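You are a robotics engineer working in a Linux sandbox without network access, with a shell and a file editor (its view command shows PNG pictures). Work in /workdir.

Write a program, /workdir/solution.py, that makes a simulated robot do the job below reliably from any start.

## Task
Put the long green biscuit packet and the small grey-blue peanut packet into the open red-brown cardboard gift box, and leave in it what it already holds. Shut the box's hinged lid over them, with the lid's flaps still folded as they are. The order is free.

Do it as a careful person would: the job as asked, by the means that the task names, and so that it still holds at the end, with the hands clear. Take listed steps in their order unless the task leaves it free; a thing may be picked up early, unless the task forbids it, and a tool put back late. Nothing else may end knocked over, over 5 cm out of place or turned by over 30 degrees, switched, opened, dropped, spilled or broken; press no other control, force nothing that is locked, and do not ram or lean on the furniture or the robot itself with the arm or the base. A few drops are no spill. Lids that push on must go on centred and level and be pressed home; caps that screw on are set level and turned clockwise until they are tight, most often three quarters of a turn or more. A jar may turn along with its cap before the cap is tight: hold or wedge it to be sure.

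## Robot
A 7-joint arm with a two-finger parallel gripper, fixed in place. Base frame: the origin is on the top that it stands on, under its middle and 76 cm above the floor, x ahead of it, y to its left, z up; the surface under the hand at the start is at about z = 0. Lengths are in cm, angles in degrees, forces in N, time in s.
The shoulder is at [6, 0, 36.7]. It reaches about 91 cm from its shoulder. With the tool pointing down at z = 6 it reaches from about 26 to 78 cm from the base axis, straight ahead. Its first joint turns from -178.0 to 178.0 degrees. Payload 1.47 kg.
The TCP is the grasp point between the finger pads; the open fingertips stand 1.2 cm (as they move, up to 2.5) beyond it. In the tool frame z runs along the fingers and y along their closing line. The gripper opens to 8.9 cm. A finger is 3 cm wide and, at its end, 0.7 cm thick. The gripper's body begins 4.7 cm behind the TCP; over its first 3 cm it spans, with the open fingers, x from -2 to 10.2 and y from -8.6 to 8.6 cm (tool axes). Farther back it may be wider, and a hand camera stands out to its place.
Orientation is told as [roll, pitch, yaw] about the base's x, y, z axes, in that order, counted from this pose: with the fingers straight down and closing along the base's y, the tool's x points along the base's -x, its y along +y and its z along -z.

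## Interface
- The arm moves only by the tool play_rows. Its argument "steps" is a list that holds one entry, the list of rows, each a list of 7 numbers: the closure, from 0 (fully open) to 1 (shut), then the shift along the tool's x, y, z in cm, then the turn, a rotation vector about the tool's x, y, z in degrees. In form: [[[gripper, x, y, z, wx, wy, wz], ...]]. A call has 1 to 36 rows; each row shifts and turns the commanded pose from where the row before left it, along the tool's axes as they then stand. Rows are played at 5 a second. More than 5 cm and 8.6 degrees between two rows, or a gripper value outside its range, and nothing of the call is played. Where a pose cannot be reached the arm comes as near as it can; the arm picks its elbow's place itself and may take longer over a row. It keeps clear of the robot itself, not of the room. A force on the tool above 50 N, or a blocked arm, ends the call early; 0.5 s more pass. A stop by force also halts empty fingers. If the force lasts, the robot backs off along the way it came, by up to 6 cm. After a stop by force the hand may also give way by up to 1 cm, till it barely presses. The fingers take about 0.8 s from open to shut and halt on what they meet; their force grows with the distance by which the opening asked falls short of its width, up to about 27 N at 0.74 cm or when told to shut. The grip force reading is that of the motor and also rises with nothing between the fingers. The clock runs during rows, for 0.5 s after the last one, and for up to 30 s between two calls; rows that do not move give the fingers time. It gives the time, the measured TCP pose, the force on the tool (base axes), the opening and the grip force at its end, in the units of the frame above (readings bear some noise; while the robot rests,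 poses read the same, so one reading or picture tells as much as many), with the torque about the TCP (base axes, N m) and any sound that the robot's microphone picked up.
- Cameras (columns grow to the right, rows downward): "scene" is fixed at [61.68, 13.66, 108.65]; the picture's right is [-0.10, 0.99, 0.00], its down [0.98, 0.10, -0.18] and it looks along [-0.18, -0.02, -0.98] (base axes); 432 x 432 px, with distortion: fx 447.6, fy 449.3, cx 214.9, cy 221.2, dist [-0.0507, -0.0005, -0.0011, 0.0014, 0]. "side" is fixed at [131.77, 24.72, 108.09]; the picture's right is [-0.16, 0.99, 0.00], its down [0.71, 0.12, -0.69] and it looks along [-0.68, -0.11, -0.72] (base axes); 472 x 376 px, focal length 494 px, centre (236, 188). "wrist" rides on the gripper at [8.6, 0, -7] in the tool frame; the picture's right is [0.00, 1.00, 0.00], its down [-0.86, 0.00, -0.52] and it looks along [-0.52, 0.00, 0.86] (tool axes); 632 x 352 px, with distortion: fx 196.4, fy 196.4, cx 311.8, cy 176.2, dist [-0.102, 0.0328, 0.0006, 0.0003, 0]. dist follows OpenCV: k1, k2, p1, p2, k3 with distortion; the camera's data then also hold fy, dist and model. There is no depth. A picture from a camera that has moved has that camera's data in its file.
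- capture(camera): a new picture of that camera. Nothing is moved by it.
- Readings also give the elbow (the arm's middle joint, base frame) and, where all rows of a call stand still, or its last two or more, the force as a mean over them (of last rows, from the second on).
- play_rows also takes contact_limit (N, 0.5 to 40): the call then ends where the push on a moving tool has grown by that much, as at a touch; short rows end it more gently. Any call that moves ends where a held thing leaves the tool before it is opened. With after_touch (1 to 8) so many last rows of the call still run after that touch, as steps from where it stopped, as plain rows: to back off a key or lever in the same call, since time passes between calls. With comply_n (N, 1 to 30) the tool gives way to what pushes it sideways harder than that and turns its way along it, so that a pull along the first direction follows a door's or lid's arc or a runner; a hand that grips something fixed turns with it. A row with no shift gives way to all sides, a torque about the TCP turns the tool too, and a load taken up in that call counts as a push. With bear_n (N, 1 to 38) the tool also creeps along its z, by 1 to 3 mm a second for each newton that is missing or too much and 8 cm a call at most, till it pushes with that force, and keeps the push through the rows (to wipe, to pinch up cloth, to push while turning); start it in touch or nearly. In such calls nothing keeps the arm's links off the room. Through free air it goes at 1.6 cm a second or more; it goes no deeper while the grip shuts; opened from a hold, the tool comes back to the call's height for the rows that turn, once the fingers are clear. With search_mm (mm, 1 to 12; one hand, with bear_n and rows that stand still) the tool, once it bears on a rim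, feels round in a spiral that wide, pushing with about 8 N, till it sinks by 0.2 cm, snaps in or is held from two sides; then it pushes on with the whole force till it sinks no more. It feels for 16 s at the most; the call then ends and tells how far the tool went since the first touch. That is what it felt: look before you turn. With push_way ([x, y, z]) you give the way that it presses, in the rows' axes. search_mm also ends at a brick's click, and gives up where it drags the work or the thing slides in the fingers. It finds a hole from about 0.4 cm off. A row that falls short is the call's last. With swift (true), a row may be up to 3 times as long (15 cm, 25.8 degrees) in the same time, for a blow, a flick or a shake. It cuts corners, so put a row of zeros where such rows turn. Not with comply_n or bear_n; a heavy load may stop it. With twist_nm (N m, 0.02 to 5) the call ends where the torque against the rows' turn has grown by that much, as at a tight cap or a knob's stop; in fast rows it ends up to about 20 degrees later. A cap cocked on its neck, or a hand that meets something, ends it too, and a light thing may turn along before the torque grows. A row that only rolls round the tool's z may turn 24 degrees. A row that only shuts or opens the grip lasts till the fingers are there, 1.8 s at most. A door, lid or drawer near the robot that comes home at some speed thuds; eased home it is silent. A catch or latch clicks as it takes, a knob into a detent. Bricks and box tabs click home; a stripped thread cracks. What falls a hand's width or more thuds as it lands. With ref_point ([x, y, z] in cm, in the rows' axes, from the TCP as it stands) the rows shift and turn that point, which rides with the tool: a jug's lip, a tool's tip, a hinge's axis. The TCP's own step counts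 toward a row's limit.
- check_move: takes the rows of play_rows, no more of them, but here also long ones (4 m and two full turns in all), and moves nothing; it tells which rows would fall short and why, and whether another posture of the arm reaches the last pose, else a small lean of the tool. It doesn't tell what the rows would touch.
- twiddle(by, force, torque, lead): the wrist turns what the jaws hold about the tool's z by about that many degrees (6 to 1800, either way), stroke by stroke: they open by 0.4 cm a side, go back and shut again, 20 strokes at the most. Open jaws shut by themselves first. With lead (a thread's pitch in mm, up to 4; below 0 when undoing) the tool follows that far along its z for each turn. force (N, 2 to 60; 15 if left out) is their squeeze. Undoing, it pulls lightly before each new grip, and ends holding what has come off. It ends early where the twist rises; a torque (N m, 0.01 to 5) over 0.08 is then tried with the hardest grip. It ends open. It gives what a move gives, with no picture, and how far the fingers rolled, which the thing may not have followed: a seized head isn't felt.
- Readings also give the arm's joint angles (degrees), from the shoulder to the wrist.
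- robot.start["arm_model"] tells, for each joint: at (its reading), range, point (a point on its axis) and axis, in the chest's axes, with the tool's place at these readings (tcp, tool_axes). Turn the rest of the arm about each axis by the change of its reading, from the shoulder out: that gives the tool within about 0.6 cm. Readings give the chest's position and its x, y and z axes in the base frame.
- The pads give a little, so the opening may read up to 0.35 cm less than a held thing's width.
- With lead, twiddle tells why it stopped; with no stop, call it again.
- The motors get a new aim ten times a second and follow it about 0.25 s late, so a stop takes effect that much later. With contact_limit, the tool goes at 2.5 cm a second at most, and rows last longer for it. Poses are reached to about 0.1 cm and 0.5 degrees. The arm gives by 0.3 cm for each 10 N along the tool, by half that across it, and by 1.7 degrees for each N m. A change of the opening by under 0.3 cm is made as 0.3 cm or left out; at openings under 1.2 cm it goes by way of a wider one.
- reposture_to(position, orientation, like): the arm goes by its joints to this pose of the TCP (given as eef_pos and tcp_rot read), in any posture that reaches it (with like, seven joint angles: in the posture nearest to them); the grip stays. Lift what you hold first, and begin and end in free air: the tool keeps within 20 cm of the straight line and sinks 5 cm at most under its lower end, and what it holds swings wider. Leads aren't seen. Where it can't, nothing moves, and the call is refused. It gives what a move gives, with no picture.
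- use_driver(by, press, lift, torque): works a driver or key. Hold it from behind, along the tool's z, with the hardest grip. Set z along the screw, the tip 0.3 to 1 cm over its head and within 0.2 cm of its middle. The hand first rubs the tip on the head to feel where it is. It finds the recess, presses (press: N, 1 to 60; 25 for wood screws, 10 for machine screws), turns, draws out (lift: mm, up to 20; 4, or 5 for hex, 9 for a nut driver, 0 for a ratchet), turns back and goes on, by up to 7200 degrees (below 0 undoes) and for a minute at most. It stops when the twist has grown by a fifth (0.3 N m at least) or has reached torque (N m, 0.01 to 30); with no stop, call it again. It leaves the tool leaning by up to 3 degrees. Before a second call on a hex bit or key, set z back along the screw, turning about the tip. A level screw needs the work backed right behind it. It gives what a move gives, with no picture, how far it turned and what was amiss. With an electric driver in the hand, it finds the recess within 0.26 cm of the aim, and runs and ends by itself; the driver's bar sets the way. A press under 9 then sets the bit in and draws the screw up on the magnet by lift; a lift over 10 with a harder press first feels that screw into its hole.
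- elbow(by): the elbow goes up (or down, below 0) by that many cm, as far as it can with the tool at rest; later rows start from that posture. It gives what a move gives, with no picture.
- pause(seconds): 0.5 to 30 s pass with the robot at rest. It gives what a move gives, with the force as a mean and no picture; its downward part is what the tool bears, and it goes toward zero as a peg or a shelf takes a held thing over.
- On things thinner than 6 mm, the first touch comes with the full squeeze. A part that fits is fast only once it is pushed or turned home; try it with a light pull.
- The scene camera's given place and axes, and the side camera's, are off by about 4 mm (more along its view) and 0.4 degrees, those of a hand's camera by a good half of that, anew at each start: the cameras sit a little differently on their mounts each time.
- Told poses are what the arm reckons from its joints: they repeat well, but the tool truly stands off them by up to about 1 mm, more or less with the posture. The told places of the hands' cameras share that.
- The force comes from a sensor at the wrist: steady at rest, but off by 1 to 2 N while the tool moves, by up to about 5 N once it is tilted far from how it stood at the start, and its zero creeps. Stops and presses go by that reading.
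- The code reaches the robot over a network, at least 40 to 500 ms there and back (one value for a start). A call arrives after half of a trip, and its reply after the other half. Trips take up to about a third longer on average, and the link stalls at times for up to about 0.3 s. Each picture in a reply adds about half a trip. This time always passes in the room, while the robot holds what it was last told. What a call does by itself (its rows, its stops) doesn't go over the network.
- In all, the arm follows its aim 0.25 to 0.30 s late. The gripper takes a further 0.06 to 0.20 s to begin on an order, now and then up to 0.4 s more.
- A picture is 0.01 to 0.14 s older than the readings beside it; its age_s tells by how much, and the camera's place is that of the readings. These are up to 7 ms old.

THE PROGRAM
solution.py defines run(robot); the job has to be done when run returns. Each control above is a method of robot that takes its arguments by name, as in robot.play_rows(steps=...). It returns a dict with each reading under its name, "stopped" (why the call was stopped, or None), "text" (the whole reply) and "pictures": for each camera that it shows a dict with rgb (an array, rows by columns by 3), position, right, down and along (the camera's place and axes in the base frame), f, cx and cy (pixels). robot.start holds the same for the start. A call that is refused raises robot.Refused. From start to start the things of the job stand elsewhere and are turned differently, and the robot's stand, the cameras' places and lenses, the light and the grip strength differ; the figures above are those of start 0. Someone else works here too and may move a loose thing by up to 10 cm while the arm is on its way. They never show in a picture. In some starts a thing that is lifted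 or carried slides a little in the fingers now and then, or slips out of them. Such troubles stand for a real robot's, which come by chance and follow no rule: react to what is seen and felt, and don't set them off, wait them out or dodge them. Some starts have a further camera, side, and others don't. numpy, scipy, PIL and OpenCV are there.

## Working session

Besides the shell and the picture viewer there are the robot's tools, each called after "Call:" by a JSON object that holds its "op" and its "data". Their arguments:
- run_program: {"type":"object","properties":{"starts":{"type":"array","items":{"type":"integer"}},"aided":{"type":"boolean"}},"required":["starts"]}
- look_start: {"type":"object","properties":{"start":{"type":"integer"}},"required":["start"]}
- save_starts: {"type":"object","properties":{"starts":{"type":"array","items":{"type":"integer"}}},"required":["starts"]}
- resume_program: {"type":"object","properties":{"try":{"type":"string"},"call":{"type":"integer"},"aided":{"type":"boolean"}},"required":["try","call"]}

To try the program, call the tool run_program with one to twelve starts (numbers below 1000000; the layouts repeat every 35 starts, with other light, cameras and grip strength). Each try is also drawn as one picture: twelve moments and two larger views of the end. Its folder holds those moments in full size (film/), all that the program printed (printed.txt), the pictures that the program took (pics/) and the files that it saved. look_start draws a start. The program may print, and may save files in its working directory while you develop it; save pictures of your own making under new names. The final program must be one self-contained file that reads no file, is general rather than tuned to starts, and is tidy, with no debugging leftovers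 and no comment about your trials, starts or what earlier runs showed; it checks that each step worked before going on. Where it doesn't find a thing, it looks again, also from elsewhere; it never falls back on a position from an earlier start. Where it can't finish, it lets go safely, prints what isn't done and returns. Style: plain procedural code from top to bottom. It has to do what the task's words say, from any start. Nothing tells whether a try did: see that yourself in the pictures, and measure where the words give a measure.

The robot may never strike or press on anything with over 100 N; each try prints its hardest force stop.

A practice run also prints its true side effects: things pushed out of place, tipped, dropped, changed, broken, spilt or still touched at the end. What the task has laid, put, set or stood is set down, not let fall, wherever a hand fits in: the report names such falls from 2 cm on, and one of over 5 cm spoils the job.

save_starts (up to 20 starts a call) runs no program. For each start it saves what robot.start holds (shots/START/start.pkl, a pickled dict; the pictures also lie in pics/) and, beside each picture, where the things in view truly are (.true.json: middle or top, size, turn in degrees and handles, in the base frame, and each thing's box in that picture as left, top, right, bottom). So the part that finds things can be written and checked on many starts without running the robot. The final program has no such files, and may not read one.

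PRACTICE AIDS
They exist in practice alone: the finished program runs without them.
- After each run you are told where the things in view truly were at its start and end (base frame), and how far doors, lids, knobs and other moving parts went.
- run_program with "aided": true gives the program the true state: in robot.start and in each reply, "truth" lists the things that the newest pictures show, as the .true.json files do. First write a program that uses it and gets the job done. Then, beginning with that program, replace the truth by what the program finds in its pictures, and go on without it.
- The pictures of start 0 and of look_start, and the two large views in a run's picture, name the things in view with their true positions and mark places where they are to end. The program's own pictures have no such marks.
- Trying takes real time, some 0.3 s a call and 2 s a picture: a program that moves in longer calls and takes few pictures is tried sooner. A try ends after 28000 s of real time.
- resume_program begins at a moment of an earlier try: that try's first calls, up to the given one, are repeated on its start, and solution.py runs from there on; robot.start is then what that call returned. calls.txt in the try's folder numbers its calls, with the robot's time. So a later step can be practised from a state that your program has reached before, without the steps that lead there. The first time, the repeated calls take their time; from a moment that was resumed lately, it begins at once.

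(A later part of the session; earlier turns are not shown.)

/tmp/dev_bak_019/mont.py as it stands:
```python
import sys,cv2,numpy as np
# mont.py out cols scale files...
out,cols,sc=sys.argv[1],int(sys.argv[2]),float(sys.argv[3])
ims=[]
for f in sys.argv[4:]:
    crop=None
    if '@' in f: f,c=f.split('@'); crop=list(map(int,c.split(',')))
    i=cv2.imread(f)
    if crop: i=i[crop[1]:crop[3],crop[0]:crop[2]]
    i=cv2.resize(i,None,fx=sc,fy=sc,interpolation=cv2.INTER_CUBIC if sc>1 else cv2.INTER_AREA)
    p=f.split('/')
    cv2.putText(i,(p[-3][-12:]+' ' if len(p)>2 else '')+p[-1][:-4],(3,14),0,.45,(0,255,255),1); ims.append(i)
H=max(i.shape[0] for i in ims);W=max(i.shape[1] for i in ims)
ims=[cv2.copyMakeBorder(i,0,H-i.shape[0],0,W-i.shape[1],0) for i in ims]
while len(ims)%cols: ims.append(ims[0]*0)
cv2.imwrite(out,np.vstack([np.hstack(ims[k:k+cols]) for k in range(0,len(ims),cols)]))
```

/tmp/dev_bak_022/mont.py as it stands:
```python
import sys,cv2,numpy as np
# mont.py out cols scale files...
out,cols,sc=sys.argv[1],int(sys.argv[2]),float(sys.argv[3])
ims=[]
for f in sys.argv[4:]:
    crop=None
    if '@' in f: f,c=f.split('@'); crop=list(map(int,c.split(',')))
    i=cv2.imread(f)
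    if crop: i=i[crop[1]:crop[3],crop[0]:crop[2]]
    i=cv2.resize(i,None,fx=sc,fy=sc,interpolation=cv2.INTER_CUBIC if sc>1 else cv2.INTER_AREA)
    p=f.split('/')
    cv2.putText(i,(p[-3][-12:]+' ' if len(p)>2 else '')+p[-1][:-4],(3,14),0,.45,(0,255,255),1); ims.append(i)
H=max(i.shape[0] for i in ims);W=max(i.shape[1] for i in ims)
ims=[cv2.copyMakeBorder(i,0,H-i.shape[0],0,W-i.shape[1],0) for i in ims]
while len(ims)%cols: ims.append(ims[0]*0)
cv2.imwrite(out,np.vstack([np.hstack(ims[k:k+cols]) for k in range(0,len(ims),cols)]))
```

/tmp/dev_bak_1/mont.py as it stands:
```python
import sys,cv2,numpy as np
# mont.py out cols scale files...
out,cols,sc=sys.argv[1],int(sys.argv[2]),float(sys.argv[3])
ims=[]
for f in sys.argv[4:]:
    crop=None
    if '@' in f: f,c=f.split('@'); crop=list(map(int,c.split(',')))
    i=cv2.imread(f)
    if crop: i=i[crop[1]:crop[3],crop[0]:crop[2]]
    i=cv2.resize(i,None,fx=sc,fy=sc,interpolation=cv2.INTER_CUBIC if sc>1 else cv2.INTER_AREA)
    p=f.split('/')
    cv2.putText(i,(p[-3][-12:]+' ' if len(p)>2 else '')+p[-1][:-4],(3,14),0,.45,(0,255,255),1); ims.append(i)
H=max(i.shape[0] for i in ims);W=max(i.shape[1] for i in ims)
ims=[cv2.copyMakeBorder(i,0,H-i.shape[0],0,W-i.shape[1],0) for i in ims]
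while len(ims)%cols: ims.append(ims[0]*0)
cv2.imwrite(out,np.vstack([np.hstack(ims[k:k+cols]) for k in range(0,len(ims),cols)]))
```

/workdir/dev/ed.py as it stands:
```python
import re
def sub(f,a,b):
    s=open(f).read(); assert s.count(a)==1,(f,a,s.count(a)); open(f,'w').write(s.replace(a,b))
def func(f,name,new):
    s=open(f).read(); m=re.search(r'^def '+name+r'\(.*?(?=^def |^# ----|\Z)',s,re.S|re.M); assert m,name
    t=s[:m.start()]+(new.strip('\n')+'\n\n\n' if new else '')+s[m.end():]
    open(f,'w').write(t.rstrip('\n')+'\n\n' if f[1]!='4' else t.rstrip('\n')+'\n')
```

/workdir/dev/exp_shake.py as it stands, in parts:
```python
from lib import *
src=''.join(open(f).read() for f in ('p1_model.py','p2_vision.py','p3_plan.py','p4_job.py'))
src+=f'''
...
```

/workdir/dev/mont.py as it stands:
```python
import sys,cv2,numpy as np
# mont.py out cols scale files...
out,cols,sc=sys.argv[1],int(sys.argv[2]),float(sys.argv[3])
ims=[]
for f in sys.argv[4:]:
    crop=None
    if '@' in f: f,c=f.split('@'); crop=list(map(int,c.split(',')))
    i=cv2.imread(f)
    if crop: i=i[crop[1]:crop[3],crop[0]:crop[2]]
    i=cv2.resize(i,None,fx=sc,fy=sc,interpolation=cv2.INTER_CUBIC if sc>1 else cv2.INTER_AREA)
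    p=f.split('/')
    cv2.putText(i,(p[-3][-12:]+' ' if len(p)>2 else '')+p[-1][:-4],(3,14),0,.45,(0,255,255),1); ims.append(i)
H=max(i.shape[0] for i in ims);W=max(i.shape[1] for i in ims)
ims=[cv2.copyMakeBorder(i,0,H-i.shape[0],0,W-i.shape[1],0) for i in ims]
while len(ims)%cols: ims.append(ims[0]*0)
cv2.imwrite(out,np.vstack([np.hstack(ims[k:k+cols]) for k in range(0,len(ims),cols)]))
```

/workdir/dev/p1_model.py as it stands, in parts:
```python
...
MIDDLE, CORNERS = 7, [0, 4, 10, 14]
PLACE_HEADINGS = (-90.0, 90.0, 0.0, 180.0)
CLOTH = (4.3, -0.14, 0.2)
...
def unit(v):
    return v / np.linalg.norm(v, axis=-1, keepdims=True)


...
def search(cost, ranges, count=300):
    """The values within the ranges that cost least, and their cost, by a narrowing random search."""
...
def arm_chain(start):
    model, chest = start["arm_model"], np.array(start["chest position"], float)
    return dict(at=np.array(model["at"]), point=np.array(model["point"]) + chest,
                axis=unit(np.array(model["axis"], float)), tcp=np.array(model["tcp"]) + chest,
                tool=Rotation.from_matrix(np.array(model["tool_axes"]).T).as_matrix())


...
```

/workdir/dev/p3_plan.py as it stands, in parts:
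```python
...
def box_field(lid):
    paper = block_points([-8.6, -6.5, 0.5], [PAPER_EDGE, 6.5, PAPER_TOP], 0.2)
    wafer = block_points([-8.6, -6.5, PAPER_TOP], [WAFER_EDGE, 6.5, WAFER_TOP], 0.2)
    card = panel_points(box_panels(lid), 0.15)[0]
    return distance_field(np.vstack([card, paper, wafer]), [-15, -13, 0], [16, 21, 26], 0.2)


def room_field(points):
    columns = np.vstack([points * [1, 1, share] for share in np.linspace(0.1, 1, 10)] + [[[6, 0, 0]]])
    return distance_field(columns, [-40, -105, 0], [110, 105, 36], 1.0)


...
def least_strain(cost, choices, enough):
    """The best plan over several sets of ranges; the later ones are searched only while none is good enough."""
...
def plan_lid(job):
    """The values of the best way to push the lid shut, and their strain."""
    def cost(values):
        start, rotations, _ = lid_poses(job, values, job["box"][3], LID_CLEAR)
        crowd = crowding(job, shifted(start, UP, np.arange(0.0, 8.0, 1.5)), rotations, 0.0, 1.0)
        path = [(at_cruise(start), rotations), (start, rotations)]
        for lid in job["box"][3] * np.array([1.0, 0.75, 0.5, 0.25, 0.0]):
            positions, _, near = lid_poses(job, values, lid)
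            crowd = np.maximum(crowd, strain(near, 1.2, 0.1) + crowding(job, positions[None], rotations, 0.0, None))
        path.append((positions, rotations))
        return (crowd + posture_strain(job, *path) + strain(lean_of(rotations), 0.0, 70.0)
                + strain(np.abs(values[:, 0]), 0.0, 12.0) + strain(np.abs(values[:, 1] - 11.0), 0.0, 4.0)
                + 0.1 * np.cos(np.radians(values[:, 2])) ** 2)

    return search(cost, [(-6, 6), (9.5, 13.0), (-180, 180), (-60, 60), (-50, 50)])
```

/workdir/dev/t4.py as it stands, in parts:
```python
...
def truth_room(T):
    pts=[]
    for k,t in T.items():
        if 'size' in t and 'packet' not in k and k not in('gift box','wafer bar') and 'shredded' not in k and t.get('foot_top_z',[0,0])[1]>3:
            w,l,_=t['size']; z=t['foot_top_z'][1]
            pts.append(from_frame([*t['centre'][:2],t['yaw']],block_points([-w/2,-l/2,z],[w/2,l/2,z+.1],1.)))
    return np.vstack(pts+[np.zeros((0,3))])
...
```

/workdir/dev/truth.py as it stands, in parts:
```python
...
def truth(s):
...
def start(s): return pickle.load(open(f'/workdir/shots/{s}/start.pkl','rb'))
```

```bash
cd /workdir/dev; cat > /tmp/e.py <<'E'
from ed import *
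sub('p3_plan.py','''    return search(cost, [(-6, 6), (9.5, 13.0), (-180, 180), (-60, 60), (-50, 50)])
''','''    return least_strain(cost, [[(-6, 6), (9.5, 13.0), (heading - 55, heading + 55), (-60, 60), (-50, 50)]
                               for heading in HEADINGS], 0.3)
''')
for f in ('p1_model.py','p3_plan.py'):
    s=open(f).read().replace('PLACE_HEADINGS','HEADINGS'); open(f,'w').write(s)
E
PYTHONPATH=. python3 /tmp/e.py; cat > t24.py <<'E'
from lib import *
import time
exec(open('t4.py').read().split('card=box_field')[0].split('import time')[1])
card=box_field(100.); rng=np.random.default_rng(1)
for s in map(int,sys.argv[1:]):
    box,P,T=truth(s); job=dict(arm=arm_chain(start(s)),box=box,card=card,room=room_field(truth_room(T)),packed={},held=None,failed=[])
    out=unit(box[:2]-[6,0]); o=''; t=time.process_time()
    for d in (0,0,0,4,8,-8):
        job['box']=box+np.r_[d*out+rng.normal(size=2)*.2,rng.normal(),0]
        v,c=plan_lid(job); o+=f' {d}: {c:.1f} (h{v[2]:.0f} p{v[3]:.0f} r{v[4]:.0f})'
    print(s,'r%.0f'%np.hypot(box[0]-6,box[1]),o,'%.1fs'%((time.process_time()-t)/6),flush=True)
E
(python3 t24.py $(seq 0 2 34) > /tmp/a.txt &  python3 t24.py $(seq 1 2 33) > /tmp/b.txt; wait); sort -n /tmp/a.txt /tmp/b.txt
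```

```text
0 r38  0: 0.0 (h-90 p-1 r4) 0: 0.0 (h-90 p-0 r4) 0: 0.0 (h90 p1 r-4) 4: 0.0 (h-90 p-0 r2) 8: 0.0 (h90 p0 r-0) -8: 0.0 (h91 p1 r-8) 2.6s
1 r69  0: 0.0 (h-89 p-4 r2) 0: 0.0 (h-88 p-4 r1) 0: 0.0 (h-89 p-4 r1) 4: 0.1 (h-79 p-7 r9) 8: 0.1 (h112 p11 r-15) -8: 0.0 (h89 p4 r1) 3.0s
2 r41  0: 0.0 (h91 p4 r-1) 0: 0.0 (h-89 p-4 r1) 0: 0.0 (h-89 p-4 r0) 4: 0.0 (h91 p4 r-1) 8: 0.0 (h91 p4 r-0) -8: 0.0 (h-93 p-4 r-4) 2.6s
3 r78  0: 0.1 (h84 p-2 r19) 0: 0.1 (h76 p2 r20) 0: 0.1 (h-93 p3 r-19) 4: 0.3 (h-98 p5 r-26) 8: 0.6 (h-88 p25 r-21) -8: 0.0 (h90 p0 r3) 3.7s
4 r76  0: 0.2 (h101 p16 r-13) 0: 0.2 (h109 p19 r-10) 0: 0.2 (h106 p18 r-12) 4: 0.5 (h-65 p-26 r11) 8: 0.9 (h119 p31 r-22) -8: 0.0 (h94 p4 r-8) 4.7s
5 r39  0: 0.0 (h88 p3 r3) 0: 0.0 (h88 p3 r3) 0: 0.0 (h-91 p-3 r-3) 4: 0.0 (h90 p3 r1) 8: 0.0 (h-91 p-3 r-1) -8: 0.0 (h-88 p-1 r-8) 2.5s
6 r62  0: 0.0 (h90 p-0 r0) 0: 0.0 (h90 p0 r-0) 0: 0.0 (h90 p-0 r-0) 4: 0.0 (h-90 p0 r0) 8: 0.0 (h-90 p-0 r-0) -8: 0.0 (h-90 p-0 r-0) 2.8s
7 r52  0: 0.0 (h90 p0 r-0) 0: 0.0 (h90 p-0 r0) 0: 0.0 (h-90 p0 r-0) 4: 0.0 (h90 p0 r0) 8: 0.0 (h90 p0 r-0) -8: 0.0 (h90 p0 r0) 2.6s
8 r40  0: 0.0 (h-90 p1 r4) 0: 0.0 (h90 p-2 r-4) 0: 0.0 (h-89 p2 r4) 4: 0.0 (h-90 p1 r2) 8: 0.0 (h90 p-0 r0) -8: 0.0 (h90 p-3 r-8) 2.8s
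9 r42  0: 0.0 (h-90 p-2 r0) 0: 0.0 (h-90 p-2 r1) 0: 0.0 (h-90 p-2 r1) 4: 0.0 (h-90 p-2 r1) 8: 0.0 (h-90 p-2 r0) -8: 0.1 (h-93 p-15 r-1) 2.9s
10 r63  0: 0.0 (h85 p8 r4) 0: 0.0 (h86 p8 r3) 0: 0.0 (h86 p8 r4) 4: 0.2 (h89 p16 r2) 8: 0.4 (h87 p22 r6) -8: 0.0 (h-90 p0 r0) 3.9s
11 r35  0: 0.0 (h-90 p6 r5) 0: 0.0 (h-90 p6 r4) 0: 0.0 (h-90 p6 r4) 4: 0.0 (h-91 p4 r3) 8: 0.0 (h-90 p3 r2) -8: 0.0 (h-90 p11 r8) 2.7s
12 r32  0: 0.0 (h89 p-0 r7) 0: 0.0 (h89 p-0 r7) 0: 0.0 (h-91 p-0 r-7) 4: 0.0 (h-91 p0 r-5) 8: 0.0 (h90 p1 r3) -8: 0.0 (h-91 p1 r-10) 2.6s
13 r45  0: 0.0 (h90 p-2 r1) 0: 0.0 (h90 p-3 r1) 0: 0.0 (h89 p-3 r0) 4: 0.0 (h90 p-1 r0) 8: 0.0 (h90 p0 r-0) -8: 0.0 (h90 p-6 r2) 2.7s
14 r61  0: 0.0 (h90 p7 r0) 0: 0.0 (h90 p7 r-1) 0: 0.0 (h90 p7 r1) 4: 0.2 (h91 p15 r-1) 8: 0.5 (h90 p25 r0) -8: 0.0 (h90 p-0 r-0) 3.7s
15 r40  0: 0.0 (h90 p1 r-1) 0: 0.0 (h90 p1 r-1) 0: 0.0 (h90 p1 r-1) 4: 0.0 (h90 p1 r-1) 8: 0.0 (h-90 p-1 r0) -8: 0.0 (h92 p2 r-7) 2.6s
16 r67  0: 0.0 (h-90 p-0 r-0) 0: 0.0 (h-90 p-0 r-0) 0: 0.0 (h90 p0 r0) 4: 0.0 (h90 p-1 r3) 8: 0.0 (h-91 p2 r-10) -8: 0.0 (h90 p-0 r-0) 2.7s
17 r48  0: 0.0 (h-90 p0 r-0) 0: 0.0 (h90 p-0 r0) 0: 0.0 (h-90 p0 r0) 4: 0.0 (h90 p-0 r-0) 8: 0.0 (h-90 p0 r0) -8: 0.0 (h-90 p-1 r3) 2.3s
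18 r58  0: 0.0 (h91 p4 r-1) 0: 0.0 (h90 p4 r-1) 0: 0.0 (h-89 p-4 r1) 4: 0.0 (h91 p4 r-1) 8: 0.0 (h-89 p-4 r0) -8: 0.0 (h91 p3 r-1) 2.4s
19 r68  0: 0.3 (h-90 p-20 r-2) 0: 0.3 (h-90 p-20 r-1) 0: 0.3 (h-90 p-20 r-1) 4: 0.6 (h83 p28 r7) 8: 0.9 (h84 p38 r10) -8: 0.0 (h90 p3 r1) 5.9s
20 r41  0: 0.0 (h90 p-4 r2) 0: 0.0 (h90 p-4 r2) 0: 0.0 (h90 p-4 r2) 4: 0.0 (h90 p-3 r1) 8: 0.0 (h90 p-0 r0) -8: 0.0 (h91 p-8 r4) 2.3s
21 r64  0: 0.0 (h90 p-0 r-0) 0: 0.0 (h90 p0 r0) 0: 0.0 (h90 p-0 r0) 4: 0.0 (h90 p0 r-0) 8: 0.0 (h89 p1 r6) -8: 0.0 (h90 p-0 r0) 2.6s
22 r55  0: 0.0 (h-90 p0 r-0) 0: 0.0 (h90 p-0 r0) 0: 0.0 (h-90 p0 r-0) 4: 0.0 (h90 p1 r-1) 8: 0.0 (h94 p8 r-4) -8: 0.0 (h90 p-1 r1) 2.6s
23 r77  0: 1.6 (h-5 p6 r-42) 0: 1.9 (h-3 p6 r-44) 0: 1.6 (h-3 p4 r-43) 4: 105.2 (h177 p-1 r47) 8: 173.6 (h-2 p0 r-47) -8: 0.5 (h84 p25 r2) 7.6s
24 r51  0: 0.0 (h-90 p-0 r0) 0: 0.0 (h-90 p0 r0) 0: 0.0 (h-90 p-0 r0) 4: 0.0 (h90 p0 r0) 8: 0.0 (h-90 p0 r0) -8: 0.0 (h-90 p-0 r1) 2.3s
25 r44  0: 0.0 (h-89 p-4 r1) 0: 0.0 (h-89 p-4 r0) 0: 0.0 (h91 p4 r-1) 4: 0.0 (h91 p4 r-0) 8: 0.0 (h-90 p-4 r0) -8: 0.0 (h88 p4 r1) 2.4s
26 r81  0: 0.2 (h114 p12 r-20) 0: 0.2 (h115 p12 r-20) 0: 0.2 (h-66 p-13 r20) 4: 0.3 (h117 p18 r-23) 8: 0.5 (h-62 p-24 r23) -8: 0.0 (h90 p1 r-9) 3.6s
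27 r51  0: 0.0 (h-90 p0 r-0) 0: 0.0 (h90 p0 r0) 0: 0.0 (h90 p0 r0) 4: 0.0 (h90 p-0 r-0) 8: 0.0 (h90 p0 r-0) -8: 0.0 (h90 p-3 r2) 2.5s
28 r66  0: 0.1 (h-92 p-13 r-2) 0: 0.1 (h-90 p-14 r-1) 0: 0.1 (h-92 p-15 r-0) 4: 0.4 (h-93 p-21 r-5) 8: 0.6 (h79 p29 r10) -8: 0.0 (h90 p-0 r0) 4.2s
29 r34  0: 0.0 (h86 p8 r7) 0: 0.0 (h86 p9 r7) 0: 0.0 (h-96 p-9 r-6) 4: 0.0 (h-91 p-4 r-2) 8: 0.0 (h-89 p-3 r1) -8: 0.2 (h-114 p-21 r-13) 2.6s
30 r58  0: 0.0 (h-90 p0 r-0) 0: 0.0 (h90 p0 r-0) 0: 0.0 (h90 p-0 r0) 4: 0.0 (h89 p4 r2) 8: 0.1 (h89 p11 r4) -8: 0.0 (h90 p-0 r-0) 2.8s
31 r47  0: 0.0 (h-90 p-0 r-0) 0: 0.0 (h-90 p-0 r-0) 0: 0.0 (h-90 p0 r-0) 4: 0.0 (h-90 p0 r0) 8: 0.0 (h90 p0 r0) -8: 0.0 (h-90 p1 r-4) 2.3s
32 r49  0: 0.0 (h90 p-0 r-0) 0: 0.0 (h90 p0 r-0) 0: 0.0 (h90 p0 r-0) 4: 0.0 (h90 p-0 r0) 8: 0.0 (h90 p0 r-0) -8: 0.0 (h-90 p-1 r1) 2.4s
33 r42  0: 0.0 (h90 p-4 r-2) 0: 0.0 (h90 p-4 r-2) 0: 0.0 (h90 p-4 r-2) 4: 0.0 (h90 p-2 r-1) 8: 0.0 (h90 p0 r0) -8: 0.0 (h90 p-7 r-3) 2.6s
34 r50  0: 0.0 (h-89 p-3 r1) 0: 0.0 (h-90 p-3 r1) 0: 0.0 (h-90 p-3 r1) 4: 0.0 (h-89 p-3 r1) 8: 0.0 (h-89 p-3 r1) -8: 0.0 (h-90 p-3 r1) 2.9s
```

```bash
cd /workdir/dev; grep -h "^in_reach" ../runs/0[12]*/log.txt ../runs/030*/log.txt | awk '{print $4}' | sort | uniq -c; for r in 026_start233 027_start233 028_start233 029_start253 029_start256; do ls ../runs/$r/film | tail -3 | tr '\n' ' '; done; python3 mont.py /tmp/m.png 3 1.0 $(for r in 026_start233 027_start233 028_start233 029_start253 029_start256; do ls ../runs/$r/film/*wrist* | tail -1; done)
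```

```text
      3 False
    303 True
09_179s.png 10_182s.png 11_182s.png 09_179s.png 10_180s.png 11_180s.png 09_184s.png 10_189s.png 11_189s.png 09_119s.png 10_135s.png 11_150s.png 09_129s.png 10_144s.png 11_157s.png ls: cannot access '../runs/026_start233/film/*wrist*': No such file or directory
ls: cannot access '../runs/027_start233/film/*wrist*': No such file or directory
ls: cannot access '../runs/028_start233/film/*wrist*': No such file or directory
ls: cannot access '../runs/029_start253/film/*wrist*': No such file or directory
ls: cannot access '../runs/029_start256/film/*wrist*': No such file or directory
Traceback (most recent call last):
  File "/workdir/dev/mont.py", line 13, in <module>
    H=max(i.shape[0] for i in ims);W=max(i.shape[1] for i in ims)
ValueError: max() iterable argument is empty
```

```bash
cd /workdir/dev; cat build.sh; wc -l p*.py; ls ../runs | tail -20
```

```text
#!/bin/sh
cd /workdir/dev; cat p1_* p2_* p3_* p4_* > ../solution.py
[ "$1" = final ] || cat debug.py >> ../solution.py
python3 -m pyflakes ../solution.py 2>/dev/null || python3 -c "compile(open('../solution.py').read(),'s','exec')"
  282 p1_model.py
  307 p2_vision.py
  288 p3_plan.py
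  445 p4_job.py
    4 pics.py
 1326 total
029_start245
029_start246
029_start247
029_start249
029_start250
029_start251
029_start253
029_start255
029_start256
029_start257
029_start258
029_start260
030_start233
030_start238
030_start239
030_start240
030_start268
030_start280
030_start281
030_start282
```

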